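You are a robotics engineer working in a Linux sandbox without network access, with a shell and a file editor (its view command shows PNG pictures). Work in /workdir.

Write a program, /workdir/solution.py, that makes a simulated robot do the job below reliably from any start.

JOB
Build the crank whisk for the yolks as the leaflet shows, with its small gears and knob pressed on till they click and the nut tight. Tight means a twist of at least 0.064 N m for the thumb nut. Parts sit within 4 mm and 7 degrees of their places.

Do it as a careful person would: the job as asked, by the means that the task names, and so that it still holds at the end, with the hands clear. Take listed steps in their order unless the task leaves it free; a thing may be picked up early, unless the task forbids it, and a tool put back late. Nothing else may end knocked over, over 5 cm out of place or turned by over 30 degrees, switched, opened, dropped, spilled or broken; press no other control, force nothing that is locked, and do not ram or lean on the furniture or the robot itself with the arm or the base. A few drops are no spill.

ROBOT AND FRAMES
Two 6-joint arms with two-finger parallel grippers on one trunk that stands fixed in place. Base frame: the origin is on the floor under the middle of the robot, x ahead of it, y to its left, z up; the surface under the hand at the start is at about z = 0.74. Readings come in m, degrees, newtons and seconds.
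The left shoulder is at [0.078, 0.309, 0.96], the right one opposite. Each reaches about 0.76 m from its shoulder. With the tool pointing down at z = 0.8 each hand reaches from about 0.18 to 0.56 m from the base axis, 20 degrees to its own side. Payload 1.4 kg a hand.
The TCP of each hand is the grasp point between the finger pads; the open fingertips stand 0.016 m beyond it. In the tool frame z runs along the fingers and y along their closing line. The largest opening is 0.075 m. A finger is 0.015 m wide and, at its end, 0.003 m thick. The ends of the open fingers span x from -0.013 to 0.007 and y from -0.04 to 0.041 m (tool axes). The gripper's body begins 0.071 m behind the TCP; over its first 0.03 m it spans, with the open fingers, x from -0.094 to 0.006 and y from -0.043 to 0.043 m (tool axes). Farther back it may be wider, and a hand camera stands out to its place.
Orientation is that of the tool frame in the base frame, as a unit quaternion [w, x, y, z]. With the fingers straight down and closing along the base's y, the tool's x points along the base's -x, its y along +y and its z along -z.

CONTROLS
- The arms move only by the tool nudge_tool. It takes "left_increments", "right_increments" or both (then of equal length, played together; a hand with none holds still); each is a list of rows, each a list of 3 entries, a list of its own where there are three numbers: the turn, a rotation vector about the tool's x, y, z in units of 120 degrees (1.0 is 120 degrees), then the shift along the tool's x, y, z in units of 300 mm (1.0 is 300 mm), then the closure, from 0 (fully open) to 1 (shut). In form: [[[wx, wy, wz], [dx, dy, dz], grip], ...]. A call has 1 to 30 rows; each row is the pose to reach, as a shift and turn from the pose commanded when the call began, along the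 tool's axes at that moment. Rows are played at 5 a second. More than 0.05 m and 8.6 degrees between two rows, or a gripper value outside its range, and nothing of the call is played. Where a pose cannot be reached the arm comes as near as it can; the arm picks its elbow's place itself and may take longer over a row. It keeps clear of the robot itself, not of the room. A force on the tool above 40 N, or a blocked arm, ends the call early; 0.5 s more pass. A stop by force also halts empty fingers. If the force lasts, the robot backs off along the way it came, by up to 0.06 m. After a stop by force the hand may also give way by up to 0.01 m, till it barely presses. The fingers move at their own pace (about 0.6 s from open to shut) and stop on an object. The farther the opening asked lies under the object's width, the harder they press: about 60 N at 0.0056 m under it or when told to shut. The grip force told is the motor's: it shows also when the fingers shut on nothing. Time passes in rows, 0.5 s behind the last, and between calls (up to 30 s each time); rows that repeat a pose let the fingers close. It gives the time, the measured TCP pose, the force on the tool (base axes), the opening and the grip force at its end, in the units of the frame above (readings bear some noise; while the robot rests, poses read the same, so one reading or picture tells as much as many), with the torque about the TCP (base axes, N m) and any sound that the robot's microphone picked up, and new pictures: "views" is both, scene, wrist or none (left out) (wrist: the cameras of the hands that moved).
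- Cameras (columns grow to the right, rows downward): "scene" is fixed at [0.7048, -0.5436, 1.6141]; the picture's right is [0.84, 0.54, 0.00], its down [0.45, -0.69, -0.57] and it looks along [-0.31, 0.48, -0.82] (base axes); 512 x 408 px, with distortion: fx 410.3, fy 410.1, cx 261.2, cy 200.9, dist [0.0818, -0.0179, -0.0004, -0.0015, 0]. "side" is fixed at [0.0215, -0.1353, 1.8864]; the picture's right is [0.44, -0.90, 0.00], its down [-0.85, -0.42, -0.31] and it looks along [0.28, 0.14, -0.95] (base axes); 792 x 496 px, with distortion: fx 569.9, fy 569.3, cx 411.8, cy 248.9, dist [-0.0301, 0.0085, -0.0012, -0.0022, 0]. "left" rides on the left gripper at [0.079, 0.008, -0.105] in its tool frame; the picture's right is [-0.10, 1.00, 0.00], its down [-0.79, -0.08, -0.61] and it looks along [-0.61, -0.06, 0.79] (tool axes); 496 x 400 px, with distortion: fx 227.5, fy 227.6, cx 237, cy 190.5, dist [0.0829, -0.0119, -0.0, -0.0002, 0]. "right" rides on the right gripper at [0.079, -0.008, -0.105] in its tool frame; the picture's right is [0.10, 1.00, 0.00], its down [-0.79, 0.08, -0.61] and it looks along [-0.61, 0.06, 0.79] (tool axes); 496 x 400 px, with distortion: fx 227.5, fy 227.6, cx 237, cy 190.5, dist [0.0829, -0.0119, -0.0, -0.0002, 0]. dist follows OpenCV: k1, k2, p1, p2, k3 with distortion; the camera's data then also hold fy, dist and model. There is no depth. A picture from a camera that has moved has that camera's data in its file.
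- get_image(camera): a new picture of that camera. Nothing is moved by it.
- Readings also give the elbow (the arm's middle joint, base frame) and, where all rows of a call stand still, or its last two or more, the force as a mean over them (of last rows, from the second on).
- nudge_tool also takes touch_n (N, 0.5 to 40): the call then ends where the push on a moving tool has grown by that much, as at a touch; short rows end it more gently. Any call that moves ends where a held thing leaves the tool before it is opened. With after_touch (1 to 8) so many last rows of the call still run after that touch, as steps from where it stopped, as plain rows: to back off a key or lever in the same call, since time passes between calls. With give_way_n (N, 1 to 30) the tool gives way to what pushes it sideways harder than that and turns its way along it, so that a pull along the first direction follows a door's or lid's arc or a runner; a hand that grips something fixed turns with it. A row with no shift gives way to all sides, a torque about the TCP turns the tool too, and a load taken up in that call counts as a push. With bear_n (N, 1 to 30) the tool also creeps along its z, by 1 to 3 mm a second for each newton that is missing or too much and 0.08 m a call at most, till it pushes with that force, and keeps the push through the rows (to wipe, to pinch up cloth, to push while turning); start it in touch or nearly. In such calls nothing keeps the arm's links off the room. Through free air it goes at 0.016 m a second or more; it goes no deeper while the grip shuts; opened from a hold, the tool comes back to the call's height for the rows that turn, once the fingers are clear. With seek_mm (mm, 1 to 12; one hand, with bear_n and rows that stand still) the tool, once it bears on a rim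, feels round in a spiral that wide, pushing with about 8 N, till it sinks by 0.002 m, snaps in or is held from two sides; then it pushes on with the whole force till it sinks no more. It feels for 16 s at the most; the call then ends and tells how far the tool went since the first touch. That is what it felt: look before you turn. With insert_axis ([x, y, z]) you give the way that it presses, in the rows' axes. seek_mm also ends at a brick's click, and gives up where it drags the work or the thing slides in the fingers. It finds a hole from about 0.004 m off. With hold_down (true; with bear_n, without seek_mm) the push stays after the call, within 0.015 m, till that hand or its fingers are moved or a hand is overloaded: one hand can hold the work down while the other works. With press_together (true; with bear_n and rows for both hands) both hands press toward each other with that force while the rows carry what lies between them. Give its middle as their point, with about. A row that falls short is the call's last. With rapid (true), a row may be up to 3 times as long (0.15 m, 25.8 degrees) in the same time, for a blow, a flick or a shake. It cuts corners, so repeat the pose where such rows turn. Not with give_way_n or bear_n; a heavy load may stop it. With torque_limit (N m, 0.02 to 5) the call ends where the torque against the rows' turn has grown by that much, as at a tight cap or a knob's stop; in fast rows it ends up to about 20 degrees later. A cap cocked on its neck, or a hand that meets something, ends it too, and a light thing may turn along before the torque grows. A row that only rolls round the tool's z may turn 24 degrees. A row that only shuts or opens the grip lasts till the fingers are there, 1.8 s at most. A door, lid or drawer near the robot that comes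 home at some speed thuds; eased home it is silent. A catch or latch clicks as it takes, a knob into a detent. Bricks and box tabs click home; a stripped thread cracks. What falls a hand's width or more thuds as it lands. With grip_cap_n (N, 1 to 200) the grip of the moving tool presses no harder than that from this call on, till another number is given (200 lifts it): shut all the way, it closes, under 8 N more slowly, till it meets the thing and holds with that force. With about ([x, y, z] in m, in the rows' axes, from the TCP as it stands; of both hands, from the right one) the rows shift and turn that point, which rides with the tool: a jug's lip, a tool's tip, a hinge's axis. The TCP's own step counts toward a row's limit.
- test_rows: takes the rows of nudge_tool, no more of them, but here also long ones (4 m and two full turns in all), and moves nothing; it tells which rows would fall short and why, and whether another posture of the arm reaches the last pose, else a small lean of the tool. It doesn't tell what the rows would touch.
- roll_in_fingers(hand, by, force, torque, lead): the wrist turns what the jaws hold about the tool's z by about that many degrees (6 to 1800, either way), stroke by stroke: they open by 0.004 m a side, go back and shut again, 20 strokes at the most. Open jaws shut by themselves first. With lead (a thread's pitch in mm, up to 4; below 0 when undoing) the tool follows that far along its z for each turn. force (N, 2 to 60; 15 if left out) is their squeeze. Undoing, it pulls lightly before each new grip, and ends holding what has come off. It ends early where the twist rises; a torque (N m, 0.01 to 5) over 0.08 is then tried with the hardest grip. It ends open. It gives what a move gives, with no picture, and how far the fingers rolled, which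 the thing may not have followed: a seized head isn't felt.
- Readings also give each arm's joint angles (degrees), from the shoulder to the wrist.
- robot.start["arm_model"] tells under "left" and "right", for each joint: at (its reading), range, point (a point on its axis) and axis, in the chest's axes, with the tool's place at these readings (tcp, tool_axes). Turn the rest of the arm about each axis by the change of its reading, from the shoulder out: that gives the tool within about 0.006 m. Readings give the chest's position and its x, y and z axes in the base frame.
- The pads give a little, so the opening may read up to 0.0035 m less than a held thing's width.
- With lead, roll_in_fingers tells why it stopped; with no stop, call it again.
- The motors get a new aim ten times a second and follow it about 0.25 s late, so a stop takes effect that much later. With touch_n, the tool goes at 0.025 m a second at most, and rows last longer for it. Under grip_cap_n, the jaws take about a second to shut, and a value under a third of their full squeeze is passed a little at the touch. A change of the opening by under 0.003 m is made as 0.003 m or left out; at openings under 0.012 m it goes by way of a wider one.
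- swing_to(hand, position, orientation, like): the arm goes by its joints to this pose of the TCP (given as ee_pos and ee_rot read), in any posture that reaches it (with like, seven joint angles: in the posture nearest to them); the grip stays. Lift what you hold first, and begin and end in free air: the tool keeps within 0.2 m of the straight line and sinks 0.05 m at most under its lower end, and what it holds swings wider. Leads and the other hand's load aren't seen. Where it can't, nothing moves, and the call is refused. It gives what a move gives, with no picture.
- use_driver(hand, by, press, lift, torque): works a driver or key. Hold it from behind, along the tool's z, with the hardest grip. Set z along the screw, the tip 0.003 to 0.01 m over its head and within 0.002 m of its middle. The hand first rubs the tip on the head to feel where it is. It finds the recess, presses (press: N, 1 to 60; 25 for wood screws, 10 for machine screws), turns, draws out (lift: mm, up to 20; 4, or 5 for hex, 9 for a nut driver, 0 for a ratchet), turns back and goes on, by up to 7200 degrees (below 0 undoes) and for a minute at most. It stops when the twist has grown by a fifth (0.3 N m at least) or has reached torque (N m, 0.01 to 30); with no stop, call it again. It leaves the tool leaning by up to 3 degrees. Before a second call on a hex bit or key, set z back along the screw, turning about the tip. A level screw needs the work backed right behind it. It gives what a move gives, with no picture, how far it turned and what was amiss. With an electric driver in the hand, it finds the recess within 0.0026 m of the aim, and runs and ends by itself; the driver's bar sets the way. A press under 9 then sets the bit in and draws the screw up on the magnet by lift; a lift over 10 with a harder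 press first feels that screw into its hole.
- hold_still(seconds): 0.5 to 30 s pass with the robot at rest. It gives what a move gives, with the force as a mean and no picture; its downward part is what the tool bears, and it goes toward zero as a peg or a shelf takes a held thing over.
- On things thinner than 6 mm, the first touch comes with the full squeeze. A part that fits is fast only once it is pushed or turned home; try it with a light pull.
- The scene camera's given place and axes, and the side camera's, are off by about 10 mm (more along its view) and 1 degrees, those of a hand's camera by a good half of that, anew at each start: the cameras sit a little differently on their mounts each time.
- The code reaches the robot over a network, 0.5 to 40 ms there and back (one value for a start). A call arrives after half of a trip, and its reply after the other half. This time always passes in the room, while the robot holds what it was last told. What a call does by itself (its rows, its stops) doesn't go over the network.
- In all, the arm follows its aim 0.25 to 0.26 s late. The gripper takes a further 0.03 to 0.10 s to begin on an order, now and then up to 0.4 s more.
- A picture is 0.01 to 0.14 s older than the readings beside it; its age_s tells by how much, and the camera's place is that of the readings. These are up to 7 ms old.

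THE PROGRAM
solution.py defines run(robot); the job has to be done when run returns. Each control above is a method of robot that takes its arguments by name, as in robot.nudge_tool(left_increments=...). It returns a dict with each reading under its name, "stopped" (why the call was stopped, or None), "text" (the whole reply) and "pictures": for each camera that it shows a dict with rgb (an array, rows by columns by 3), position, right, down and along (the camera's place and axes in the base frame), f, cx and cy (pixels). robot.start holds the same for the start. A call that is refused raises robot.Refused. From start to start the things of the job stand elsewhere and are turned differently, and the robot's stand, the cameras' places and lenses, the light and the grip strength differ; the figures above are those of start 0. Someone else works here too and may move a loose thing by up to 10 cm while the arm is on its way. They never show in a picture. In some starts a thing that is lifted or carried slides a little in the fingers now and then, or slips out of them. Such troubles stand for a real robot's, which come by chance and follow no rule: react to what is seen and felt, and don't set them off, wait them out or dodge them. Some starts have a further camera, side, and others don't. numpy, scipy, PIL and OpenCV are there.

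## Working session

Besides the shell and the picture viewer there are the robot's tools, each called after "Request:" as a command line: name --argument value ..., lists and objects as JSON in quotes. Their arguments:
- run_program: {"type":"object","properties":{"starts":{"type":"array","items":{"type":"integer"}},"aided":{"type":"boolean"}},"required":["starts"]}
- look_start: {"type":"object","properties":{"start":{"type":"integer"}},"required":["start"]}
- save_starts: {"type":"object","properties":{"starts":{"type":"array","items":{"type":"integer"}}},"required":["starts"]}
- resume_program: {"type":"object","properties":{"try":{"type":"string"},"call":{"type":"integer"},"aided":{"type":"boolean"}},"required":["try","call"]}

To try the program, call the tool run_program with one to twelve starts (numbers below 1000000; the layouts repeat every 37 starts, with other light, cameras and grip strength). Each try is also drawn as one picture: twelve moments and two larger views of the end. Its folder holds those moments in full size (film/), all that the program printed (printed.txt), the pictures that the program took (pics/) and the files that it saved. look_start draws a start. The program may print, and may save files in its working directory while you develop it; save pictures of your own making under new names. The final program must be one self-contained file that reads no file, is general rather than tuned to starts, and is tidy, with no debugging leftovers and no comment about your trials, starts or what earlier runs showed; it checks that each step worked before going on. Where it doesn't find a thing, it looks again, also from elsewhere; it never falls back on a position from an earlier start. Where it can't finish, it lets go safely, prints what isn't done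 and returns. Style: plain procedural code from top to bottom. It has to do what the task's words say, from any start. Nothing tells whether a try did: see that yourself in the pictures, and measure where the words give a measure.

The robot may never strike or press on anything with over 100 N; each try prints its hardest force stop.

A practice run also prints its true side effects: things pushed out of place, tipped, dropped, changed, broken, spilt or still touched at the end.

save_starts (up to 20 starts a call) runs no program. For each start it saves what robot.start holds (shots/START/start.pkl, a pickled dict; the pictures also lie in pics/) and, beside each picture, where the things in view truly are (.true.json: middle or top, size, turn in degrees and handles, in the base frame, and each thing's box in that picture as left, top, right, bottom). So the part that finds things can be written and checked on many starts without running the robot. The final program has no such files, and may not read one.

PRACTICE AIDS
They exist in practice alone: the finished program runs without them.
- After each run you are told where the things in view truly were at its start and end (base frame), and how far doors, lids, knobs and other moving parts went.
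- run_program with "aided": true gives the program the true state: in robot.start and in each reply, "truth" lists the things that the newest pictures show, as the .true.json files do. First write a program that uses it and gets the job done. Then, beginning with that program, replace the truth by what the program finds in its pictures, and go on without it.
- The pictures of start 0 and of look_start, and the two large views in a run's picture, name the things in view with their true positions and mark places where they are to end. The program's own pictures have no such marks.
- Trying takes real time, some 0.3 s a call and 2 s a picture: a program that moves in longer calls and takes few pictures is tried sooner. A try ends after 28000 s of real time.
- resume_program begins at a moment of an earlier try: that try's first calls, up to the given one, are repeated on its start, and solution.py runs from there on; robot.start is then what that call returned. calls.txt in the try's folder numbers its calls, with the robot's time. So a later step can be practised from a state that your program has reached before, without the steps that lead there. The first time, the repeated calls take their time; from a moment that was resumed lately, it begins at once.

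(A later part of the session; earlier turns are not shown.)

```bash
cd /workdir && cat src/d_parts.py src/e_space.py src/g_look.py
```

```text
def toothed(count, root, tip, root_width, tip_width):
    corners = ((root, -root_width), (tip, -tip_width), (tip, tip_width), (root, root_width))
    return [yaw_turn(360 * k / count)[:2, :2] @ corner for k in range(count) for corner in corners]


def block(x0, x1, y0, y1, low, high):
    return prism([(x0, y0), (x1, y0), (x1, y1), (x0, y1)], low, high)


def surface(solids, spacing=0.0025):
    """Points spread over shapes, to keep clear of."""
    points = []
    for solid in solids:
        if solid["kind"] == "wire":
            points.append(along_lines(solid["path"][:-1], solid["path"][1:], spacing)[0])
        elif solid["kind"] == "prism":
            flat = solid["outline"]
            grid = np.stack(np.meshgrid(*[np.arange(a, b, spacing) for a, b in zip(flat.min(0), flat.max(0))]), -1)
            grid = grid.reshape(-1, 2)
            grid = grid[inside([solid], np.c_[grid, np.full(len(grid), (solid["low"] + solid["high"]) / 2)])]
            rim = along_lines(flat, np.roll(flat, -1, 0), spacing)[0]
            levels = np.linspace(solid["low"], solid["high"], 2 + int((solid["high"] - solid["low"]) / spacing))
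            points += [np.c_[grid, np.full(len(grid), z)] for z in levels[[0, -1]]]
            points += [np.c_[rim, np.full(len(rim), z)] for z in levels]
        else:
            profile = solid["profile"]
            for r, z in np.r_[profile, along_lines(profile, np.roll(profile, -1, 0), spacing)[0]]:
                angle = np.arange(0, 1, 1 / np.ceil(1 + 6.3 * r / spacing)) * 2 * np.pi
                points.append(solid["at"] + np.c_[r * np.cos(angle), r * np.sin(angle), z + 0 * angle])
    return np.concatenate(points)


# Sizes are in mm, from the middle of each part's foot.
SOCKETS = [(21, -16), (-21, -16)]
POST = (0, 25)
CAGE = [(3, 19.7), (14.7, 22.4), (19.1, 32.1), (18.2, 46), (10.7, 56), (3, 65.3)]
SHAPES = {
    "bowl": [revolved([(0, 0), (61.5, 0), (62.3, 5.5), (0, 5.5)]),
             revolved([(58, 6), (69.6, 88), (67, 88), (55.3, 6)], clear=True)]
    + [revolved([(0, 5), (8.7, 5), (8.7, 25), (5.85, 25), (2.8, 22), (2.8, 7), (0, 7)], *at) for at in SOCKETS],
    "beater": [revolved([(0, 0), (1.1, 0), (2.66, 2.1), (2.66, 97.6), (0, 97.6)])]
    + [wire([yaw_turn(30 + 60 * k) @ (r, 0, z) for r, z in CAGE], 0.9) for k in range(6)],
    "lid": [revolved([(0, 0), (65.5, 0), (65.5, 8.9), (73.4, 8.9), (74.55, 20.8), (68.5, 20.8), (68.5, 15), (0, 15)]),
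            revolved([(0, 14), (4.8, 14), (4.8, 69), (2.8, 69.5), (2.5, 79), (0, 79)], *POST),
            block(-126.5, -73, -10.7, 10.7, 12, 24.5)]
    + [revolved([(0, 14.9), (3.4, 14.9), (3.4, 15.05), (0, 15.05)], *at) for at in SOCKETS],
    "small gear": [prism(toothed(12, 10.14, 13.41, 1.83, 0.96), 0, 10),
                   revolved([(0, 9.99), (7.5, 9.99), (7.5, 15), (6.4, 16), (0, 16)])],
    "drive gear": [prism(toothed(33, 32.1, 35.15, 2.0, 0.8), 0, 8.8),
                   revolved([(5.1, 8.79), (10.25, 8.79), (10.25, 36.5), (8, 36.5), (8, 52), (5.1, 52)])],
    "cover": [revolved([(0, 0), (67.5, 0), (67.5, 19.4), (0, 19.4)], clear=True),
              revolved([(11.6, 22), (17, 22), (17, 35), (11.6, 35)], *POST)],
    "crank": [revolved([(8.4, 0), (15, 0), (15, 15.8), (8.4, 15.8)]),
              prism([(12, -7.45)] + [(57.8 + 7.45 * np.sin(a), -7.45 * np.cos(a)) for a in np.linspace(0, np.pi, 7)]
                    + [(12, 7.45)], 0, 3.3),
              revolved([(0, 1), (3.83, 1), (3.83, 17.3), (1.9, 20), (0, 20)], 58.1, 0)],
    "nut": [revolved([(3.05, 0), (13.55, 0), (13.55, 3), (12.3, 3.5), (12.3, 14.9), (3.05, 14.9)])],
    "knob": [revolved([(6.1, 0), (9.4, 0), (9.55, 15.3), (12.3, 22), (12.36, 31.7), (11, 34.4), (6.7, 38.1), (0, 38.1),
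                       (0, 16), (4.3, 16), (4.3, 2)])],
    "green board": [block(-135, 135, -155, 155, 0, 10)],
    "wooden board": [block(-125, 125, -145, 145, 0, 10)]
    + [revolved([(3, 9), (11, 9), (11, 26), (3, 26)], x, -102) for x in (-50, 50)],
    "leaflet": [block(-210, 210, 0, 285, -3, 0)],
}
HULLS = dict(SHAPES, **{
    "beater": [SHAPES["beater"][0], revolved([(r + 0.5, z) for r, z in CAGE])],
    "small gear": [revolved([(0, 0), (11.5, 0), (11.5, 8), (10.5, 10), (7.5, 10), (7.5, 16), (0, 16)])],
    "cover": [revolved([(66, 0), (67.5, 0), (67.5, 19.4), (0, 19.4), (0, 18.5), (66, 18.5)]), SHAPES["cover"][1]],
    "drive gear": [revolved([(0, 0), (33.5, 0), (33.5, 9), (0, 9)]), SHAPES["drive gear"][1]],
})
SKINS = {kind: surface(solids, 0.006 if kind == "leaflet" else 0.0025) for kind, solids in HULLS.items()}
BOARDS = ("green board", "wooden board")

# count: how many there are; shade: redness, blueness and lightness against the table (None for steel);
# spot, size: the middle of its patch in a picture, and its blur; yaw_step: how finely its turn is searched;
# repeat: after how many degrees it looks the same; rests: the tilts at which it lies still, the usual one first;
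# support: the share of its edges that pictures of it show at the least.
KINDS = {
    "bowl": dict(count=1, shade=(-0.57, -0.02, -0.28), spot=(0, 0, 5), size=40, yaw_step=6, repeat=360,
                 rests=[0], support=0.42),
    "lid": dict(count=1, shade=(-0.66, -0.01, -0.1), spot=(0, 0, 15), size=45, yaw_step=4, repeat=360,
                rests=[0], support=0.55),
    "drive gear": dict(count=1, shade=(0.85, -0.23, -0.48), spot=(0, 0, 12), size=18, yaw_step=3.6, repeat=360 / 33,
                       rests=[0, 120], support=0.3),
    "small gear": dict(count=2, shade=(0.26, -1.02, -0.6), spot=(0, 0, 8), size=6, yaw_step=10, repeat=30,
                       rests=[0, 117, 180], support=0.24),
    "nut": dict(count=1, shade=(0, 0, -0.97), spot=(0, 0, 7), size=6, yaw_step=360, repeat=360,
                rests=[0, 92, 180], support=0.58),
    "knob": dict(count=1, shade=(0.25, -0.37, -0.15), spot=(0, 0, 21), size=6, yaw_step=360, repeat=360,
                 rests=[82, 0, 180], support=0.45),
    "cover": dict(count=1, shade=(0.04, -0.12, 0.15), spot=(0, 25, 34), size=2, yaw_step=5, repeat=360,
                  rests=[0], support=0.42),
    "beater": dict(count=2, shade=None, spot=(0, 0, 44), size=8, yaw_step=20, repeat=60,
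                   rests=[105], support=0.4),
    "crank": dict(count=1, shade=None, spot=(12, 0, 8), size=8, yaw_step=8, repeat=360,
                  rests=[0], support=0.48),
}


def finger_balls():
    """Balls that fill a finger: x, outward from the pad, z and radius."""
    z, back, thick = FINGER_SECTIONS[::-1].T
    balls, at = [], 0.0144
    while at > -0.06:
        r = np.interp(at, z, thick) / 2
        first = np.interp(at, z, back) + min(r, 0.001)
        balls += [(x, r, at, r) for x in np.linspace(first, 0.0065 - r, 2 + int((0.0065 - r - first) / max(1.5 * r, 0.003)))]
        at -= max(1.3 * r, 0.003)
    return np.array(balls + [(-0.088, y, -0.062, 0.008) for y in (0.006, 0.018)])


FINGER_BALLS = finger_balls()
HAND_BALLS = np.array([(x, y, -78, 16) for x in (-78, -55, -32, -9) for y in (-44, -22, 0, 22, 44)]
                      + [(-44, 0, z, 35) for z in (-105, -135, -166)]
                      + [(x, 0, -122, 10) for x in (0, 15, 30, 45, 60)]
                      + [(86 + 0.79 * a, y, 0.61 * a - 114, 14) for a in (-11, 0, 11) for y in (-17, 0, 17)]) / 1000
# Balls along the links: the joint that carries each, its place in the upright arm, and its radius.
ARM_BALLS = [(1, (0.08, 0, z), 0.05) for z in (1.03, 1.1, 1.17, 1.224)] \
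    + [(2, (x, 0, 1.284), 0.045) for x in (0.08, 0.125, 0.175, 0.225, 0.275, 0.325)] \
    + [(3, (0.33, 0, 1.24), 0.048), (3, (0.389, 0, 1.214), 0.048)]
BULK_BALLS = np.array([(-6, 0, -5, 30), (-25, 0, -40, 52), (-44, 0, -75, 68), (-44, 0, -125, 42), (-44, 0, -166, 42),
                       (30, 0, -122, 28), (86, 0, -114, 36)]) / 1000
JOINT_REACH = np.array([0.4, 0.4, 0.35, 0.25, 0.2, 0.13])
PARK = np.radians([40, -20, 15, -17, 0, 40])


def mirrored(hand, q):
    side = SIDE[hand]
    return q * (side, 1, 1, 1, side, side)


def hand_balls(gap):
    fingers = [FINGER_BALLS * (1, side, 1, 1) + (0, side * gap / 2, 0, 0) for side in (-1, 1)]
    return np.concatenate(fingers + [HAND_BALLS])


def arm_balls(hand, q):
    """Centres of the links' balls for a stack of postures, and their radii."""
    links = link_frames(hand, q)
    centres = [links[j][..., :3, :3] @ at + links[j][..., :3, 3] for j, at, _ in ARM_BALLS]
    return np.stack(centres, -2), np.array([r for _, _, r in ARM_BALLS])


def bulk_balls(hand, q):
    """A few large balls round a whole arm and what it holds."""
    arm, balls = ARMS[hand], BULK_BALLS
    if arm["held"] is not None:
        points = skin_points(arm["held"]["kind"], arm["hold"], 30)
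        balls = np.r_[balls, np.c_[points, np.full(len(points), 0.008)]]
    centres, radii = arm_balls(hand, q)
    M = forward(hand, q)
    ends = balls[:, :3] @ np.swapaxes(M[..., :3, :3], -1, -2) + M[..., None, :3, 3]
    return np.concatenate([centres, ends], -2), np.r_[radii, balls[:, 3]]


def obstacles(*but):
    """A search tree of the surfaces of all known things but these and the held ones."""
    but = [id(thing) for thing in but + tuple(arm["held"] for arm in ARMS.values())]
    things = [thing for thing in WORLD["things"] if id(thing) not in but]
    key = b"".join(thing["pose"].tobytes() for thing in things)
    trees = WORLD.setdefault("trees", {})
    if key not in trees:
        if len(trees) > 5:
            trees.clear()
        points = [place(thing["pose"], SKINS[thing["kind"]]) for thing in things]
        trees[key] = cKDTree(np.concatenate(points + [np.zeros((1, 3))]), balanced_tree=False, compact_nodes=False)
    return trees[key]


def ball_room(centres, radii, tree, most):
    """The least gap, up to most, between each set of balls and the table, the wall, its shelf and the things."""
    radii, z, wall = 1.15 * radii, centres[..., 2], WORLD["table"][2] - 0.015 - centres[..., 1]
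    gaps = np.min([z - WORLD["floor"], wall, 1.32 + 0.6 * wall - z], 0) - radii
    least = np.minimum(gaps.min(-1), most)
    for low, high in ((0.015, 0.06), (0.005, 0.015), (-1, 0.005)):
        sets, group = np.flatnonzero(least > -0.001), (radii > low) & (radii <= high)
        if group.any() and len(sets):
            gaps = tree.query(centres[sets][:, group], distance_upper_bound=radii[group].max() + most)[0] - radii[group]
            least[sets] = np.minimum(least[sets], gaps.min(-1))
    return least


def hand_room(poses, balls, tree, most=0.012):
    return ball_room(balls[:, :3] @ np.swapaxes(poses[:, :3, :3], 1, 2) + poses[:, None, :3, 3], balls[:, 3], tree, most)


def body_room(hand, q):
    """The gap between a hand and the robot's own stand and upper arm, beyond what the robot keeps free itself."""
    M, balls = forward(hand, q), np.r_[HAND_BALLS, [(-0.006, y, -0.003, 0.019) for y in (-0.025, 0.025)]]
    centres = balls[:, :3] @ np.swapaxes(M[..., :3, :3], -1, -2) + M[..., None, :3, 3]
    stand = np.linalg.norm(np.maximum(np.abs(centres - (0, 0, 0.6)) - (0.165, 0.42, 0.25), 0), axis=-1) - 0.005
    upper = np.linalg.norm(centres[..., None, :] - arm_balls(hand, q)[0][..., None, :4, :], axis=-1).min(-1) - 0.07
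    base = np.linalg.norm(centres - shoulder(hand) + 0.02 * UP, axis=-1) - 0.08
    return (np.min([stand, upper, base], 0) - balls[:, 3]).min(-1)


def arms_apart(hand, q, other=None):
    """The gap between an arm in each of some postures and the other arm."""
    a, ra = bulk_balls(hand, q)
    b, rb = bulk_balls(OTHER[hand], ARMS[OTHER[hand]]["q"] if other is None else other)
    return (np.linalg.norm(a[..., None, :] - b, axis=-1) - ra[:, None] - rb).min((-1, -2))


def posture_room(hand, q, most=0.03, other=True):
    """The free room round an arm and what it holds, in each of some postures."""
    arm, tree = ARMS[hand], obstacles()
    balls = hand_balls(arm["gap"])
    if arm["held"] is not None:
        skin = SKINS[arm["held"]["kind"]]
        skin = place(arm["hold"], skin[::max(1, len(skin) // 250)])
        balls = np.r_[balls, np.c_[skin, np.zeros(len(skin))]]
    room = np.minimum(hand_room(true_tool(hand, q), balls, tree, most), ball_room(*arm_balls(hand, q), tree, most))
    room = np.where(body_room(hand, q) > 0, room, -1)
    return np.minimum(room, arms_apart(hand, q) - 0.005) if other else room


def joint_margin(q):
    """Degrees left to the nearest joint limit."""
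    return np.degrees(np.minimum(q - JOINT_LOW, JOINT_HIGH - q).min(-1))


def rough_joints(hand, poses):
    """A quick guess at joints_for, for many poses."""
    e = ARMS[hand]["errors"]
    R = turn(e[3:6])
    return backward(hand, inverse(frame(R, shoulder(hand) - R @ shoulder(hand) + e[:3])) @ poses) - e[6:12]


def route(hand, goal):
    """Postures that lead an arm to goal with room to spare, or None. A load is kept over the table if it can be."""
    start = ARMS[hand]["q"]
    ends = np.array([start, goal])
    slack, tips = posture_room(hand, ends), forward(hand, ends)[:, :3, 3]
    random = WORLD["random"]
    raised = [q + np.radians([0, -lift, back, lift - back, 0, 0]) for q in (start, goal, (start + goal) / 2)
              for lift, back in ((6, 0), (14, 0), (14, 10), (28, 10), (40, 25))]
    scattered = start + (goal - start) * random.random((40, 1)) + np.radians([0, -20, 0, 10, 0, 0] + random.normal(size=(40, 6)) * 18)
    nodes = np.clip(np.r_[raised, scattered, [mirrored(hand, PARK)]], JOINT_LOW + 0.05, JOINT_HIGH - 0.05)
    nodes = np.r_[ends, nodes[posture_room(hand, nodes) > 0.015]]
    lengths = np.linalg.norm((nodes[:, None] - nodes[None]) * JOINT_REACH, axis=-1) + 0.03
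    if ARMS[hand]["held"] is not None:
        lengths += 0.4 * ~on_table(forward(hand, nodes)[:, :3, 3], 0.04)
    checked = set()
    for _ in range(400):
        total, before = dijkstra(lengths, indices=0, return_predecessors=True)
        if np.isinf(total[1]):
            return None
        path = [1]
        while path[-1]:
            path.append(before[path[-1]])
        for a, b in set(zip(path, path[1:])) - checked:
            q = np.linspace(nodes[a], nodes[b], 5 + int(np.linalg.norm((nodes[a] - nodes[b]) * JOINT_REACH) / 0.015))
            away = np.linalg.norm(forward(hand, q)[:, None, :3, 3] - tips, axis=-1)
            if (posture_room(hand, q) < np.minimum(0.028, (np.minimum(slack * 0.6, slack) - 0.001 + 0.2 * away).min(1))).any():
                lengths[a, b] = lengths[b, a] = np.inf
                break
            checked.add((a, b))
        else:
            return nodes[path[-2::-1]]
    return None


def park(hand):
    """Bring an arm up and aside. False if it is there already or finds no way."""
    goal = mirrored(hand, PARK)
    return np.abs(ARMS[hand]["q"] - goal).max() > 0.1 and travel(hand, goal, False)


def travel(hand, goal, make_way=True, **options):
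    """Bring an arm to a posture round all obstacles; the other arm makes way if it must. False if there is no way."""
    way = route(hand, goal) if arms_apart(hand, goal) > (0.05 if make_way else 0.01) else None
    if way is None and make_way:
        park(OTHER[hand])
        way = route(hand, goal)
    if way is None:
        return False
    reply = swing(hand, way, **options)
    if reply["stopped"]:
        raise Trouble(f"the {hand} arm was stopped on its way: {reply['stopped']}")
    miss = twist_between(forward(hand, ARMS[hand]["q"]), forward(hand, goal))
    return np.linalg.norm(miss[:3]) < 0.02 and np.linalg.norm(miss[3:]) < 0.07


# Postures of the left arm, high over the table, that tell the errors of its joints apart.
SURVEY = np.radians([[49, 12, 14, -31, -39, 71], [40, 28, -13, -20, -27, 62], [32, 25, -16, -26, -1, 50],
                     [30, 23, 10, -18, 27, -53], [19, 48, -28, -23, 34, -72], [23, 38, -34, -18, 6, -79],
                     [-9, -30, 39, -30, -11, -89], [-48, 39, -22, -31, 35, -60], [-35, 44, -38, -14, -1, -66],
                     [-30, 38, -16, -19, 31, -76], [-25, 41, -20, -16, 30, -65], [-6, 32, -27, -26, 0, 11],
                     [-17, 17, 10, -21, -31, 74], [-48, 14, 6, -18, 7, 89]])


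def view_postures(hand, points, near, far):
    """Random postures in which a hand's camera sees one of the points past its fingers, and the camera's poses."""
    random, count = WORLD["random"], len(points)
    wrist = np.radians(random.uniform((-15, -85, -65, -105), (15, 35, 65, 105), (count, 4)))
    wrist[:, 0] += np.radians(heading((points - shoulder(hand)).T))
    R = Rotation.from_euler("ZYX", wrist[:, :3]).as_matrix() @ turn(wrist[:, 3:] * UP) @ DOWN
    sight = unit(random.uniform((-0.65, -0.4, 1), (-0.17, 0.4, 1), (count, 3))) * random.uniform(near, far, (count, 1))
    q = rough_joints(hand, frame(R, points - np.einsum("nij,nj->ni", R, sight + camera_mount(hand)[:3, 3])))
    q = q[joint_margin(q) > 5]
    return q, true_tool(hand, q) @ camera_mount(hand, ARMS[hand]["errors"])


def in_picture(hand, cameras, points, gap):
    """For each pose of a hand's camera, which points lie in its picture clear of the fingers and the robot's stand."""
    view, eyes = ARMS[hand]["view"], cameras[:, None, :3, 3]
    own = (points - eyes) @ cameras[:, :3, :3]
    over = (eyes[..., 0] > 0.175) | (np.cross((0.175, 0, 0.86) - eyes, points - eyes)[..., 1] < 0)
    return over * sample(clear_area(dict(view, gap=gap), 8), project(dict(lens=view["lens"], camera=np.eye(4)), own))


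def placed_balls(hand, q):
    """Centres and radii of the balls that fill an arm in a posture."""
    balls = hand_balls(ARMS[hand]["gap"])
    centres, radii = arm_balls(hand, q)
    return np.r_[place(true_tool(hand, q), balls[:, :3]), centres], np.r_[balls[:, 3], radii]


def look_past(hand, farthest=1.0):
    """A picture in which what the other arm hides, up to some distance, is left out."""
    view = look(hand)
    centres, radii = placed_balls(OTHER[hand], ARMS[OTHER[hand]]["q"])
    depths = (centres - view["camera"][:3, 3]) @ view["camera"][:3, 2]
    near = (depths > 0.03) & (np.linalg.norm(centres - view["camera"][:3, 3], axis=1) < farthest)
    sizes = 1.5 + 1.2 * view["lens"]["f"] * radii[near] / depths[near]
    for spot, size in zip(np.round(8 * project(view, centres[near])), np.round(8 * sizes)):
        cv2.circle(view["clear"], (int(spot[0]), int(spot[1])), int(size), 0, -1, shift=3)
    return view


def open_sight(eyes, points, centres, radii):
    """The share of some points that balls do not hide, for each of some eyes."""
    sight = points - eyes[:, None]
    lengths = np.linalg.norm(sight, axis=-1, keepdims=True)
    along = (sight / lengths) @ np.swapaxes(centres - eyes[:, None], 1, 2)
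    aside = ((centres - eyes[:, None]) ** 2).sum(-1)[:, None] - along ** 2
    return 1 - ((aside < (1.2 * radii) ** 2) & (along > 0) & (along < lengths)).any(-1).mean(-1)


def viewpoints(hands, points, distance, slope, unlike, subject, beside):
    """The best few hands and postures for seeing some points from about some distance."""
    middle, options = (points.min(0) + points.max(0)) / 2, []
    others = obstacles(subject).data
    others = others[(np.linalg.norm(others - middle, axis=1) < distance) & (others[:, 2] > points[:, 2].min() + 0.01)]
    others = others[::max(1, len(others) // 300)]
    for hand in hands:
        q, cameras = view_postures(hand, np.tile(middle, (2500, 1)), distance, 1.7 * distance)
        sight = middle - cameras[:, :3, 3]
        length = np.linalg.norm(sight, axis=1)
        merit = distance / length / (1 + ((np.degrees(np.arcsin(-sight[:, 2] / length)) - slope) / 25) ** 2)
        merit *= in_picture(hand, cameras, points, ARMS[hand]["gap"]).mean(1) ** 3
        merit /= 1 + 0.4 * np.linalg.norm((q - ARMS[hand]["q"]) * JOINT_REACH, axis=1)
        if unlike is not None:
            merit *= 0.15 + np.cross(unit(sight * (1, 1, 0)), unit((middle - unlike[:3, 3]) * (1, 1, 0)))[:, 2] ** 2
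        for other in beside:
            merit *= arms_apart(hand, q, other) > 0.015
        best = np.argsort(-merit)[:min(250, np.count_nonzero(merit))]
        best = best[posture_room(hand, q[best], other=False) > 0.015][:60]
        centres, radii = placed_balls(OTHER[hand], beside[0]) if len(beside) else (np.zeros((0, 3)), np.zeros(0))
        shares = open_sight(cameras[best, :3, 3], points, np.r_[centres, others], np.r_[radii, np.full(len(others), 0.002)])
        options += [(-merit[k] * (0.05 + share) ** 1.5, hand, k, q[k]) for k, share in zip(best, shares)]
    return [(hand, q) for _, hand, _, q in sorted(options)[:6]]


def peer(hands, points, distance, slope, unlike=None, subject=None, beside=()):
    """Bring the best placed free camera to see some points, and return its hand.

    slope is the wanted angle of the view under the level; unlike is a camera whose view this one
    should cross; beside are postures of the other arm to keep clear of.
    """
    for scale in (1, 1.3, 1.7):
        for hand, q in viewpoints(hands, points, scale * distance, slope, unlike, subject, beside):
            if travel(hand, q, make_way=not len(beside), rest=2):
                return hand
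        note("  no view", scale, hands)  #dev
    raise Trouble("no camera can get a view")


def skin_points(kind, pose, count=40):
    return place(pose, SKINS[kind][np.linspace(0, len(SKINS[kind]) - 1, count).astype(int)])


def free_hands():
    return [hand for hand in SIDE if ARMS[hand]["held"] is None]


def close_views(thing, slope=50):
    """Two close pictures of a thing from different sides."""
    points, views = skin_points(thing["kind"], thing["pose"]), []
    distance = 0.15 + 0.45 * np.ptp(SKINS[thing["kind"]], axis=0).max()
    beside = [arm["q"] for arm in ARMS.values() if arm["held"] is not None]
    for _ in range(2):
        hand = peer(free_hands(), points, distance, slope, views[0]["camera"] if views else None, thing, beside)
        views.append(look_past(hand))
    return views


def table_cells(step):
    """Places on the table within reach and in front of the leaflet."""
    cells = shift_grid(1.2, step, [TABLE])
    reach = np.min([np.linalg.norm((cells - shoulder(hand))[:, :2], axis=1) for hand in SIDE], 0)
    keep = on_table(cells, 0.005) & (reach < 0.73)
    for thing in WORLD["things"]:
        if thing["kind"] == "leaflet":
            own = place(inverse(thing["pose"]), cells)
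            keep &= (own[:, 2] > 0) | (np.abs(own[:, 0]) > 0.21)
    return cells[keep]


def sweep(cells):
    """Pictures from above all parts that show each of some places twice."""
    WORLD["floor"] = TABLE + 0.09
    options, qualities, chosen, views = [], [], {hand: [] for hand in SIDE}, []
    for hand in free_hands():
        q, cameras = view_postures(hand, cells[WORLD["random"].integers(len(cells), size=3000)], 0.21, 0.3)
        low = np.flatnonzero(true_tool(hand, q)[:, 2, 3] > TABLE + 0.12)[:500]
        low = low[posture_room(hand, q[low], other=False) > 0.02]
        sight = cells - cameras[low, None, :3, 3]
        length = np.linalg.norm(sight, axis=-1)
        clear = in_picture(hand, cameras[low], cells + 0.01 * UP, 0.075)
        qualities += list(clear * np.minimum(0.28 / length, 1) ** 4 * (sight[..., 2] < -0.5 * length))
        options += [(hand, posture) for posture in q[low]]
    need = np.full(len(cells), 2.0)
    for _ in range(20 if options else 0):
        gains = (np.minimum(qualities, need) * need).sum(1)
        if gains.max() < min(8, 0.15 * len(cells)):
            break
        hand, q = options[gains.argmax()]
        chosen[hand].append(q)
        need = np.maximum(need - qualities[gains.argmax()], 0)
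        qualities[gains.argmax()] *= 0
    try:
        for hand, postures in chosen.items():
            while postures:
                nearest = np.linalg.norm((postures - ARMS[hand]["q"]) * JOINT_REACH, axis=1).argmin()
                if travel(hand, postures.pop(nearest), grip=0.0, rest=2):
                    views.append(look_past(hand))
    finally:
        WORLD["floor"] = TABLE
    return views


def survey():
    """Calibrate both arms on the table's grain, then find the table, the furniture and the parts."""
    views = []
    for hand in ("right", "left"):
        ARMS[hand]["errors"] = ERROR_MEAN.copy()
        swing(OTHER[hand], mirrored(OTHER[hand], PARK))
        for k, q in enumerate(SURVEY):
            swing(hand, mirrored(hand, q), grip=float(k % 2), rest=2)
            views.append(look(hand))
    swing("left", PARK, grip=0.0)
    calibrate(views)
    for hand in SIDE:
        fit_mount(hand, views)
    if calibrate(views) > 1.5:
        raise Trouble("the cameras could not be calibrated")
    for view in views:
        mount = camera_mount(view["hand"], ARMS[view["hand"]]["errors"])
        ARMS[view["hand"]]["view"] = dict(lens=view["lens"], rgb=view["rgb"], tool=np.eye(4), camera=mount)
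    find_room(views)
    cells = table_cells(0.03)
    views += sweep(cells)
    misfit = calibrate(views)
    find_room(views)
    keep_survey(views, misfit)  #dev
    find_parts(views, cells.min(0)[:2] - 0.03, cells.max(0)[:2] + 0.03, 0.6, 3)
    for kind in missing_kinds()[:1]:
        seek(kind)
```

```bash
cd /workdir && cat src/h_grip.py src/i_carry.py
```

```text
# How each part is gripped and fitted, in kg, mm and degrees. width: between the pads; stretches: heights where the
# pads may touch; lean: how far the fingers may point off its axis; round: whether its turn is of no matter;
# tip: how far it may lean when let go and still come to rest as meant; rise: from how high over its seat it is
# lowered; entry: the height where it begins to fit closely; rest: the height where it stays till pressed or turned.
HANDLING = {
    "bowl": dict(mass=0.44, width=5.5, stretches=[(72, 89)], lean=36, round=False, tip=0, rise=40, entry=0, rest=0),
    "beater": dict(mass=0.02, width=5.3, stretches=[(72, 97), (2, 18)], lean=126, round=True, tip=0, rise=92, entry=19, rest=0),
    "lid": dict(mass=0.16, width=9.6, stretches=[(30, 68)], lean=72, round=False, tip=0, rise=45, entry=25, rest=0),
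    "small gear": dict(mass=0.005, width=23, stretches=[(0.5, 10)], lean=114, round=True, tip=40, rise=30, entry=10, rest=0.5),
    "drive gear": dict(mass=0.04, width=20.5, stretches=[(11, 36)], lean=96, round=True, tip=36, rise=80, entry=64, rest=0),
    "cover": dict(mass=0.06, width=34, stretches=[(22, 35)], lean=72, round=False, tip=0, rise=76, entry=18, rest=0),
    "crank": dict(mass=0.03, width=30, stretches=[(0.5, 15.5)], lean=72, round=False, tip=0, rise=42, entry=16, rest=0),
    "nut": dict(mass=0.01, width=24.6, stretches=[(3, 14.9)], lean=102, round=True, tip=40, rise=30, entry=12, rest=5.5),
    "knob": dict(mass=0.01, width=24.6, stretches=[(21, 33)], lean=114, round=True, tip=0, rise=36, entry=17, rest=1),
}
HOVER = 0.045
TIP = np.array([0.0005, 0, 0.016])
NUT_PUSH = 8.0
NUT_TWIST = 0.14
THREAD, PITCH = 2160, 0.001
CRANK_TURN = -55


def opening(kind):
    """How wide the fingers open to take a part or to let it go."""
    return {"bowl": 0.03, "beater": 0.02}.get(kind, HANDLING[kind]["width"] / 1000 + 0.012)


def grasp_table(kind):
    """Tool poses in a part's frame, by way of holding and by turn round the part, with their costs."""
    spec = HANDLING[kind]
    if "grasps" in spec:
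        return spec["grasps"]
    poses, costs = [], []
    for low, high in spec["stretches"]:
        line = np.arange(low, high, 0.5)[:, None] * UP / 1000
        for lean in range(-spec["lean"], spec["lean"] + 1, 6):
            R = tool_turn(0, lean)
            for station in np.linspace(low + 1, high - 1, 4):
                for depth in (3, 6, 10):
                    M = frame(R, (station * UP - R @ (-depth / 6, 0, 15.3 - depth)) / 1000)
                    x, _, z = 1000 * place(inverse(M), line).T
                    contact = 0.5 * ((z < 14.5) & (z > -10) & (x < 5.3) & (x > np.maximum(0.94 * z - 17.8, -12))).sum()
                    if contact >= 4:
                        poses.append(M)
                        costs.append(8 / min(contact, 14) + (lean / 60) ** 2 + 3 / depth * abs(R[0, 2]))
    if kind == "bowl":
        poses = frame(turn([-0.142, 0, 0]), (0, 0.0558, 0)) @ poses
    axis = np.r_[POST if kind in ("lid", "cover") else (0, 0), 0] / 1000
    poses = frame(turn(np.radians(np.arange(0, 360, 10))[:, None] * UP), axis) @ np.array(poses)[:, None]
    tried, rooms = poses[:, :1] if spec["round"] or kind == "bowl" else poses, []
    for balls in (hand_balls(opening(kind)), hand_balls(spec["width"] / 1000 + 0.005)):
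        centres = balls[:, :3] @ np.swapaxes(tried[..., :3, :3], -1, -2) + tried[..., None, :3, 3]
        rooms.append(1000 * (cKDTree(SKINS[kind]).query(centres, distance_upper_bound=0.04)[0] - balls[:, 3]).min(-1))
    costs = np.array(costs)[:, None] + np.where(np.min(rooms, 0) > 1, 1.5 / np.clip(rooms[0], 1, 5), np.inf) + np.zeros(36)
    usable = np.isfinite(costs).any(1)
    spec["grasps"] = poses[usable], costs[usable]
    return spec["grasps"]


def levelled(kind, pose):
    """A round part's pose, spun about its axis so that its y lies level."""
    if not HANDLING[kind]["round"] or abs(pose[2, 2]) > 0.999:
        return pose
    return pose @ frame(yaw_turn(heading(pose[2, :2])))


def pose_costs(hand, poses, gap, rise, tree):
    """What it costs to lower the tool by rise into each of some poses: the less room and reach to spare, the more.
    A pose that grazes something is a last resort."""
    costs = np.full(len(poses), np.inf)
    low, high = rough_joints(hand, poses), rough_joints(hand, shifted(poses, UP * rise))
    margin = np.minimum(joint_margin(low), joint_margin(high) + 1)
    good = np.flatnonzero(margin > 1.5)
    good = good[np.minimum(body_room(hand, low[good]), body_room(hand, high[good])) > 0]
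    good = good[ball_room(*arm_balls(hand, low[good]), tree, 0.01) > 0.005]
    room, balls = np.full(len(poses), 0.008), hand_balls(gap)
    for height in (0, 0.008, 0.02, 0.04):
        room[good] = np.minimum(room[good], hand_room(shifted(poses[good], UP * height), balls, tree, 0.008))
        good = good[room[good] > -0.001]
    margin, room = margin[good], 1000 * room[good]
    costs[good] = np.where(margin > 2.5, 6 / np.maximum(margin - 1.5, 1), 25 - 5 * margin)
    costs[good] += np.where(room > 0.4, 2.5 / np.maximum(room + 0.6, 1), 14 - 8 * room)
    return costs


def grasp_costs(hand, thing, pose, rise, partner=None):
    """The cost of each grasp of a thing at some pose; partner's costs tell which ways of holding are of use."""
    kind = thing["kind"]
    grasps, own = grasp_table(kind)
    poses, costs = levelled(kind, pose) @ grasps, np.full(own.shape, np.inf)
    wanted = np.isfinite(own) & (poses[..., 2, 2] < 0.05) & (np.abs(poses[..., 2, 1]) < 0.55)
    if partner is not None:
        wanted &= np.isfinite(partner.min(1, keepdims=True) if HANDLING[kind]["round"] else partner)
    if wanted.any():
        costs[wanted] = pose_costs(hand, poses[wanted], opening(kind), rise, obstacles(thing))
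        costs[wanted] += 4 * poses[wanted][:, 2, 1] ** 2
    return costs


def cheapest(kind, taking, leaving):
    """The cost and the index of the best grasp for taking a part at one place and leaving it at another."""
    total = grasp_table(kind)[1] + taking + (leaving.min(1, keepdims=True) if HANDLING[kind]["round"] else leaving)
    return total.min(), np.unravel_index(total.argmin(), total.shape)


def clutter(*but):
    """A search tree, in plan, of all that stands on the table and the boards."""
    points = obstacles(*but).data
    return cKDTree(points[points[:, 2] > level_at(points, -0.001) + 0.003, :2])


def reach_of(hand, points):
    return np.linalg.norm((points - shoulder(hand))[..., :2], axis=-1)


def even_cells(radius, step=0.015):
    """Places on the table or on a board with level ground all round them."""
    cells = table_cells(step)
    cells = cells[on_table(cells, radius + 0.025)]
    levels = level_at(cells[:, None] + shift_grid(radius, radius / 4))
    cells[:, 2] = levels[:, 0]
    return cells[np.ptp(levels, axis=1) == 0]


def resting_places(hand, then, thing, count, border=0.06):
    """A few free places for a thing, handy for one hand and then for the next, and some border away from the table's
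    edges: its pose at rest in each, and the poses in which it may be let go there, with their extra costs."""
    kind, spec, random = thing["kind"], HANDLING[thing["kind"]], WORLD["random"]
    radius = 0.068 if kind in ("lid", "cover") else 0.055 if kind in ("beater", "crank", "drive gear") else 0.035
    cells, tree = even_cells(radius), clutter(thing)
    room = tree.query(cells[:, :2])[0] - radius
    cost = (np.maximum(reach_of(hand, cells) - 0.45, 0) + 1.3 * np.maximum(reach_of(then, cells) - 0.42, 0)
            + 2 * np.maximum(0.32 - cells[:, 0], 0) + 2 * np.maximum(0.07 - room, 0) + 0.02 * random.random(len(cells)))
    cost += 0.1 * ~on_table(cells, border)
    cost[room < 0.005] = np.inf
    upright = KINDS[kind]["rests"][0] == 0
    toppled = upright and thing["pose"][2, 2] < 0.6
    for _ in range(count):
        if not np.isfinite(cost).any():
            return
        spot = cells[cost.argmin()]
        cost[np.linalg.norm(cells - spot, axis=1) < 0.07] = np.inf
        yaws = np.arange(0, 360, 72) + 72 * random.random()
        tilts = [t for t in KINDS[kind]["rests"] if 0 < t < 170 and (toppled or not upright)] + [0] * upright
        for tilt in tilts:
            for yaw in yaws[:1] if spec["round"] and not tilt else yaws:
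                rest = set_down(kind, yaw_turn(yaw) @ turn([0, np.radians(tilt), 0]), spot)
                releases = [(0, rest)]
                if toppled and not tilt:
                    releases += [(2 * share, set_down(kind, yaw_turn(y) @ turn([0, np.radians(share * spec["tip"]), 0]), spot))
                                 for y in yaws for share in (0.5, 1)]
                if tree.query(place(rest, SKINS[kind][::5])[:, :2])[0].min() > 0.012:
                    yield rest, releases


def plan_grasp(thing, seat):
    """Choose a hand and a grasp to bring a thing to its seat, or first to a handier place, which is then given too."""
    kind, random = thing["kind"], WORLD["random"]
    grasps, rise = grasp_table(kind)[0], HANDLING[kind]["rise"] / 1000
    takes = {hand: grasp_costs(hand, thing, thing["pose"], HOVER) for hand in SIDE}
    seats = {hand: grasp_costs(hand, thing, seat, rise) for hand in SIDE}
    failures = WORLD["failures"]
    for hand in SIDE:
        takes[hand] += 0.5 * min(failures, 4) * (random.random((len(grasps), 1)) + random.random(36))
        if kind == "nut":
            lean, arc = np.degrees(np.arccos(-grasps[:, 0, 2, 2].round(4))), 10 * np.isfinite(seats[hand]).sum(1)
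            seats[hand] += np.where((lean < 40) & (arc >= 60), 6 * (lean > 1) + lean / 6 + 300 / (arc + 1) - 1.5, np.inf)[:, None]
    options = [cheapest(kind, takes[hand], seats[hand]) + (hand, None) for hand in SIDE]
    direct = min(option[0] for option in options)  #dev
    hand, then = (min(SIDE, key=lambda h: (costs[h] + grasp_table(kind)[1]).min()) for costs in (takes, seats))
    for enough, count in ((7 + failures, 3), (22, 12)):
        if min(option[0] for option in options) < enough:
            break
        for rest, releases in resting_places(hand, then, thing, count):
            later = min(cheapest(kind, grasp_costs(h, thing, rest, HOVER, seats[h]), seats[h])[0] for h in SIDE)
            for extra, release in releases:
                cost, index = cheapest(kind, takes[hand], grasp_costs(hand, thing, release, HOVER, takes[hand]))
                options.append((0.4 * cost + extra + min(later, 30) + 1 + 2 * thing.get("shifts", 0), index, hand, release))
    cost, index, hand, release = min(options, key=lambda option: option[0])
    if np.isinf(cost):
        raise Trouble(f"no way to take the {kind}")
    grasp = inverse(thing["pose"]) @ levelled(kind, thing["pose"]) @ grasps[index]
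    note("plan", kind, hand, "direct", direct, "cost", cost, "lean", round(np.degrees(np.arctan2(grasps[index[0], 0, 0, 2], -grasps[index[0], 0, 2, 2]))), "take", takes[hand][index], "own", grasp_table(kind)[1][index], "stage" if release is not None else "")  #dev
    return hand, grasp, release


def whisk_places(bowl):
    """Places for the bowl in which both hands can work on it freely, the best first, and no two much alike."""
    cells, tree = even_cells(0.064), clutter(bowl)
    cells = cells[tree.query(cells[:, :2])[0] > 0.082]
    poses = np.array([bowl["pose"]] + [frame(yaw_turn(yaw), cell) for cell in cells for yaw in range(0, 360, 30)])
    posts = (poses @ np.r_[np.array(POST) / 1000, 0, 1])[:, :3]
    handles = (poses @ (-0.115, 0, 0, 1))[:, :3]
    left, right = reach_of("left", posts), reach_of("right", posts)
    cost = (6 * np.maximum(np.minimum(left, right) - 0.41, 0) + 1.5 * np.maximum(right - 0.45, 0)
            + np.maximum(left - 0.47, 0) + 3 * np.maximum(0.33 - poses[:, 0, 3], 0)
            + 3 * np.maximum(0.12 - tree.query(poses[:, :2, 3])[0], 0) + np.maximum(0.1 - tree.query(handles[:, :2])[0], 0)
            + 0.15 * np.linalg.norm(poses[:, :3, 3] - bowl["pose"][:3, 3], axis=1) + 0.2 * (np.arange(len(poses)) > 0))
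    for _ in range(min(25, len(poses))):
        best = cost.argmin()
        yield cost[best], poses[best]
        cost[(np.linalg.norm(handles - handles[best], axis=1) < 0.06) & (np.linalg.norm(posts - posts[best], axis=1) < 0.04)] += 0.1
        cost[best] = np.inf


def taking_cost(thing, others):
    """The cost of the best grasp of a loose part among some other things, 15 at the most."""
    things, WORLD["things"] = WORLD["things"], others
    cost = min((grasp_costs(hand, thing, thing["pose"], HOVER) + grasp_table(thing["kind"])[1]).min() for hand in SIDE)
    WORLD["things"] = things
    return min(cost, 15)


def hindrance(bowl, pose):
    """How much harder the whisk, built in some pose, makes it to take the parts near it."""
    others, total = [thing for thing in WORLD["things"] if thing is not bowl], 0.0
    whisk = [dict(kind="bowl", pose=pose), dict(kind="lid", pose=shifted(pose, UP * 0.078))]
    for thing in others:
        if thing["kind"] in HANDLING and np.linalg.norm((thing["pose"] - pose)[:2, 3]) < 0.26:
            cost = taking_cost(thing, others + whisk[:1 if thing["kind"] in ("beater", "lid") else 2])
            if cost > 5:
                total += max(cost - max(taking_cost(thing, others), 5), 0)
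    return total


def plan_bowl(bowl):
    """The hand, the grasp and the new pose for moving the bowl, or None if it may stay."""
    takes = {hand: grasp_costs(hand, bowl, bowl["pose"], HOVER) for hand in SIDE}
    best, plan = np.inf, None
    for cost, pose in whisk_places(bowl):
        if cost > best - 0.03:
            break
        option = None
        if not np.array_equal(pose, bowl["pose"]):
            effort, index, hand = min(cheapest("bowl", takes[h], grasp_costs(h, bowl, pose, HOVER, takes[h])) + (h,) for h in SIDE)
            if effort > 6:
                continue
            option = hand, grasp_table("bowl")[0][index], pose
        base = cost  #dev
        cost += 0.05 * hindrance(bowl, pose)
        note("  place", base, cost, pose[:2, 3], heading(pose[:2, 0]))  #dev
        if cost < best:
            best, plan = cost, option
    return plan


def forget(thing):
    WORLD["things"][:] = [other for other in WORLD["things"] if other is not thing]


def seek(kind, around=None):
    """Search for a missing part, and any others: first near a place, if one is given, then all over the table."""
    for radius, least in ((0.17, 0.75), (2, 0.7), (2, 0.2))[around is None:]:
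        cells = table_cells(0.03)
        if radius < 1:
            cells = cells[np.linalg.norm((cells - around)[:, :2], axis=1) < radius]
        if kind in missing_kinds() and len(cells) and WORLD["sweeps"] < 12:
            WORLD["sweeps"] += 0.25 if radius < 1 else 1
            find_parts(sweep(cells), cells.min(0)[:2] - 0.03, cells.max(0)[:2] + 0.03, least, 7)
            note("seek", radius, missing_kinds(), WORLD["fits"])  #dev


def inspect(thing):
    """Fit a loose part anew in close pictures, and return these. If it is not there, it is sought instead."""
    kind, spot = thing["kind"], spot_of(thing["kind"], thing["pose"])
    views, covers = close_views(thing), covers_near(spot, thing)
    fits = [polish(kind, thing["pose"], views, covers)]
    if fits[0][0] < 1.3 or len(KINDS[kind]["rests"]) > 1:
        fits.append(locate(kind, views, spot, 0.03 if thing.get("unsettled") else 0.008, KINDS[kind]["rests"], covers))
    score, pose = max(fits, key=lambda fit: fit[0])
    thing.update(pose=pose, trust=score, unsettled=False, seen=WORLD["reply"]["time_s"])
    note("inspect", kind, [round(f[0], 2) for f in fits], "trust", thing["trust"], "moved", 1000 * (spot_of(kind, pose) - spot), "tilt", angle_between(pose[:3, 2], UP))  #dev
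    snap("inspect " + kind, views, [(kind, pose)])  #dev
    if score < max(0.75 - 0.08 * doubts_of(kind, pose), 0.55):
        WORLD["doubted"].append((kind, spot))
        forget(thing)
        seek(kind, spot)
        return None
    return views


def loose_parts():
    held = [id(arm["held"]) for arm in ARMS.values()]
    return [thing for thing in WORLD["things"] if thing["kind"] in KINDS and "level" not in thing and id(thing) not in held]


def recheck(point, reach, but=None, age=150):
    """Look again at the loose parts that may have been moved to within reach of a point, unless they were seen
    less than some seconds ago. True if all lie as known."""
    unmoved = True
    for thing in loose_parts():
        kind, spot = thing["kind"], spot_of(thing["kind"], thing["pose"])
        distance = np.linalg.norm((skin_points(kind, thing["pose"]) - point)[:, :2], axis=1).min()
        if thing is not but and distance < reach + 0.1 and WORLD["reply"]["time_s"] >= thing.get("seen", -age) + age:
            unmoved &= inspect(thing) is not None and np.linalg.norm(spot_of(kind, thing["pose"]) - spot) < 0.008
    return unmoved


def room_for(thing, pose):
    """Whether a place meant for a thing is still as free as it was thought to be."""
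    middle = spot_of(thing["kind"], pose)
    return recheck(middle, np.linalg.norm((skin_points(thing["kind"], pose) - middle)[:, :2], axis=1).max(), thing)


def go_to(hand, goal, **options):
    if not travel(hand, joints_for(hand, goal), **options):
        raise Trouble(f"the {hand} hand finds no way")


def settle(hand, goal, tolerance=0.0006, free=True):
    """Bring the tool exactly to a pose."""
    for _ in range(4):
        if move(hand, goal, free=free)["stopped"]:
            raise Trouble(f"the {hand} hand was stopped: {WORLD['reply']['stopped']}")
        if np.linalg.norm((tool(hand) - goal)[:3, 3]) < tolerance:
            break


def lower(hand, goal, heights, speed=0.006):
    """Go down to a pose by way of some heights over it. False if something holds the tool up."""
    WORLD["place"] = goal[:3, 3]
    for height in heights:
        for extra in (0, 0.002, 0.005):
            if move(hand, shifted(goal, UP * (height - extra)), speed, free=height > 0.005 and not extra)["stopped"]:
                raise Trouble(f"the {hand} hand was stopped: {WORLD['reply']['stopped']}")
            over = tool(hand)[2, 3] - goal[2, 3] - height
            if not 0.0025 < over < 0.01:
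                break
        if over > 0.0025:
            note("held up at", height, 1000 * (tool(hand) - goal)[:3, 3])  #dev
            return False
    return True


def lift(hand, height):
    """Go straight up as far as the arm allows, by height at the most."""
    poses = shifted(np.tile(tool(hand), (8, 1, 1)), np.arange(1, 9)[:, None] * UP * height / 8)
    count = np.cumprod(joint_margin(joints_for(hand, poses)) > 0.5).sum()
    return move(hand, poses[max(count, 1) - 1], 0.01)


def let_go(hand):
    """Open the fingers a little and leave what they held where it is."""
    arm = ARMS[hand]
    thing = arm["held"]
    thing["pose"] = tool(hand) @ arm["hold"]
    unloaded = arm["aim"] - load_lead(hand, arm["q"])
    play_rows(hand, [unloaded] * 5, [arm["grip"]] * 2 + [grip_for(opening(thing["kind"]))] * 3)
    arm["held"] = None


def still_held(hand):
    arm = ARMS[hand]
    width = HANDLING[arm["held"]["kind"]]["width"] / 1000
    return min(0.4 * width - 0.0012, width - 0.006) < arm["gap"] < width + 0.005 and arm["gap"] >= width - 0.0048


def pick(hand, thing, grasp, views):
    """Take a thing with a grasp, after a last look from above it, and lift it."""
    arm, kind = ARMS[hand], thing["kind"]
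    set_grip(hand, grip_for(opening(kind)))
    go_to(hand, shifted(thing["pose"] @ grasp, UP * HOVER), rest=2)
    last, covers = look_past(hand), covers_near(thing["pose"][:3, 3], thing)
    pose = fit_pose(SHAPES[kind], thing["pose"], [last] + views, [1, 1, 0.3, 1, 1, 1], covers, (3, 2, 1.5))
    pose = apparent_pose(SHAPES[kind], pose, last, 2.0, 0.3, covers)
    note("hover", kind, shown(kind, pose, [last], covers), 1000 * (pose - thing["pose"])[:3, 3])  #dev
    snap("hover " + kind, [last], [(kind, pose)])  #dev
    if shown(kind, pose, [last], covers) < 0.55:
        raise Trouble(f"the {kind} is no longer where it was")
    thing["unsettled"], goal = True, pose @ grasp
    if not lower(hand, goal, (0.025, 0.008)):
        raise Trouble(f"something is in the way to the {kind}")
    settle(hand, shifted(goal, UP * 0.008), 0.001)
    if not lower(hand, goal, (0,), 0.004):
        raise Trouble(f"the fingers do not get round the {kind}")
    if np.linalg.norm((tool(hand) - goal)[:3, 3] + 0.0005 * UP) > 0.001:
        settle(hand, shifted(goal, -0.0005 * UP), 0.001, False)
    if np.linalg.norm((tool(hand) - goal)[:3, 3]) > 0.004:
        raise Trouble(f"something pushes the fingers off the {kind}")
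    shut_on(hand, HANDLING[kind]["width"] / 1000)
    if np.linalg.norm((tool(hand) - goal)[:3, 3]) > 0.008:
        set_grip(hand, grip_for(opening(kind)))
        raise Trouble(f"the fingers have met something other than the {kind}")
    hold = inverse(tool(hand)) @ pose
    centred = (inverse(grasp) - hold)[1, 3]
    arm.update(held=thing, hold=shifted(hold, (0, centred, 0)))
    note("gripped", kind, "gap", 1000 * arm["gap"], arm["squeeze"], "off", 1000 * (tool(hand) - goal)[:3, 3])  #dev
    if not still_held(hand) or lift(hand, HOVER)["stopped"] or not still_held(hand):
        raise Trouble(f"the {kind} is not in the fingers")


def carry_goal(hand, pose, rise):
    """The cost and the pose of the best way for the tool to lower what it holds into a pose."""
    arm = ARMS[hand]
    kind, hold, spins = arm["held"]["kind"], arm["hold"], np.zeros(1)
    if HANDLING[kind]["round"]:
        hold, spins = hold @ frame(yaw_turn(heading(hold[1, :2]) - 90)), np.arange(0, 360, 5)
    goals = levelled(kind, pose) @ frame(turn(np.radians(spins)[:, None] * UP)) @ inverse(hold)
    costs = pose_costs(hand, goals, opening(kind), rise, obstacles()) + 4 * goals[:, 2, 1] ** 2
    if np.isinf(costs).all():
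        q = rough_joints(hand, goals)
        rooms = [joint_margin(q), joint_margin(rough_joints(hand, shifted(goals, UP * rise))) + 1,
                 500 * body_room(hand, q) + 1, 500 * ball_room(*arm_balls(hand, q), obstacles(), 0.01),
                 1000 * hand_room(goals, hand_balls(arm["gap"]), obstacles()) + 2]
        costs = 100 + goals[:, 2, 2] - np.minimum(rooms, 3).min(0) - 0.1 * np.minimum(rooms, 6).sum(0)
    return costs.min(), goals[costs.argmin()]


def put(hand, pose):
    """Set what a hand holds down in a pose."""
    thing, goal = ARMS[hand]["held"], carry_goal(hand, pose, HOVER)[1]
    go_to(hand, shifted(goal, UP * HOVER))
    if lower(hand, goal, (0.02, 0.006)):
        lower(hand, goal, (-0.001,), 0.003)
    note("put", thing["kind"], 1000 * (tool(hand) - goal)[:3, 3], "gap", 1000 * ARMS[hand]["gap"])  #dev
    let_go(hand)
    if 1 < angle_between(pose[:3, 2], UP) < 45:
        thing["pose"] = set_down(thing["kind"], np.eye(3), spot_of(thing["kind"], thing["pose"]))
    lift(hand, HOVER + 0.02)


def put_aside(hand):
    """Set what a hand holds down in any free place."""
    thing = ARMS[hand]["held"]
    for _ in range(2):
        thing["pose"], options = tool(hand) @ ARMS[hand]["hold"], []
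        for rest, releases in resting_places(hand, hand, thing, 4, 0.12):
            as_held = set_down(thing["kind"], thing["pose"][:3, :3], spot_of(thing["kind"], rest))
            releases += [(extra + 3, shifted(pose, UP * 0.005)) for extra, pose in releases] + [(20, as_held)]
            options += [(extra + carry_goal(hand, pose, HOVER)[0], pose) for extra, pose in releases]
        if not options:
            raise Trouble(f"there is no free place for the {thing['kind']}")
        pose = min(options, key=lambda option: option[0])[1]
        if not free_hands() or WORLD["failures"] > 4 or room_for(thing, pose):
            break
    put(hand, pose)


def put_here(hand):
    """Lower what a hand holds till something bears it, and let it go."""
    arm = ARMS[hand]
    drop = place(tool(hand) @ arm["hold"], SKINS[arm["held"]["kind"]])[:, 2].min() - TABLE
    lower(hand, shifted(tool(hand), -UP * drop), np.arange(0, drop, 0.005)[::-1])
    let_go(hand)
    lift(hand, HOVER)


def loose(kind):
    """The best known loose part of a kind; it is sought if there is none."""
    for _ in range(2):
        things = [thing for thing in loose_parts() if thing["kind"] == kind]
        if things:
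            return max(things, key=lambda thing: thing["trust"] + thing.get("shifts", 0))
        seek(kind)
    raise Trouble(f"no {kind} is to be seen")


def fetch(kind, seat):
    """Take a part so that it can be brought to its seat, by way of handier places if need be. Returns the hand."""
    for _ in range(8):
        thing = loose(kind)
        WORLD["place"] = spot_of(kind, thing["pose"])
        views = inspect(thing)
        if views:
            hand, grasp, release = plan_grasp(thing, seat)
            if release is None:
                pick(hand, thing, grasp, views)
                return hand
            if room_for(thing, release):
                pick(hand, thing, grasp, views)
                put(hand, release)
                thing["shifts"] = thing.get("shifts", 0) + 1
    raise Trouble(f"the {kind} cannot be taken the right way round")
```

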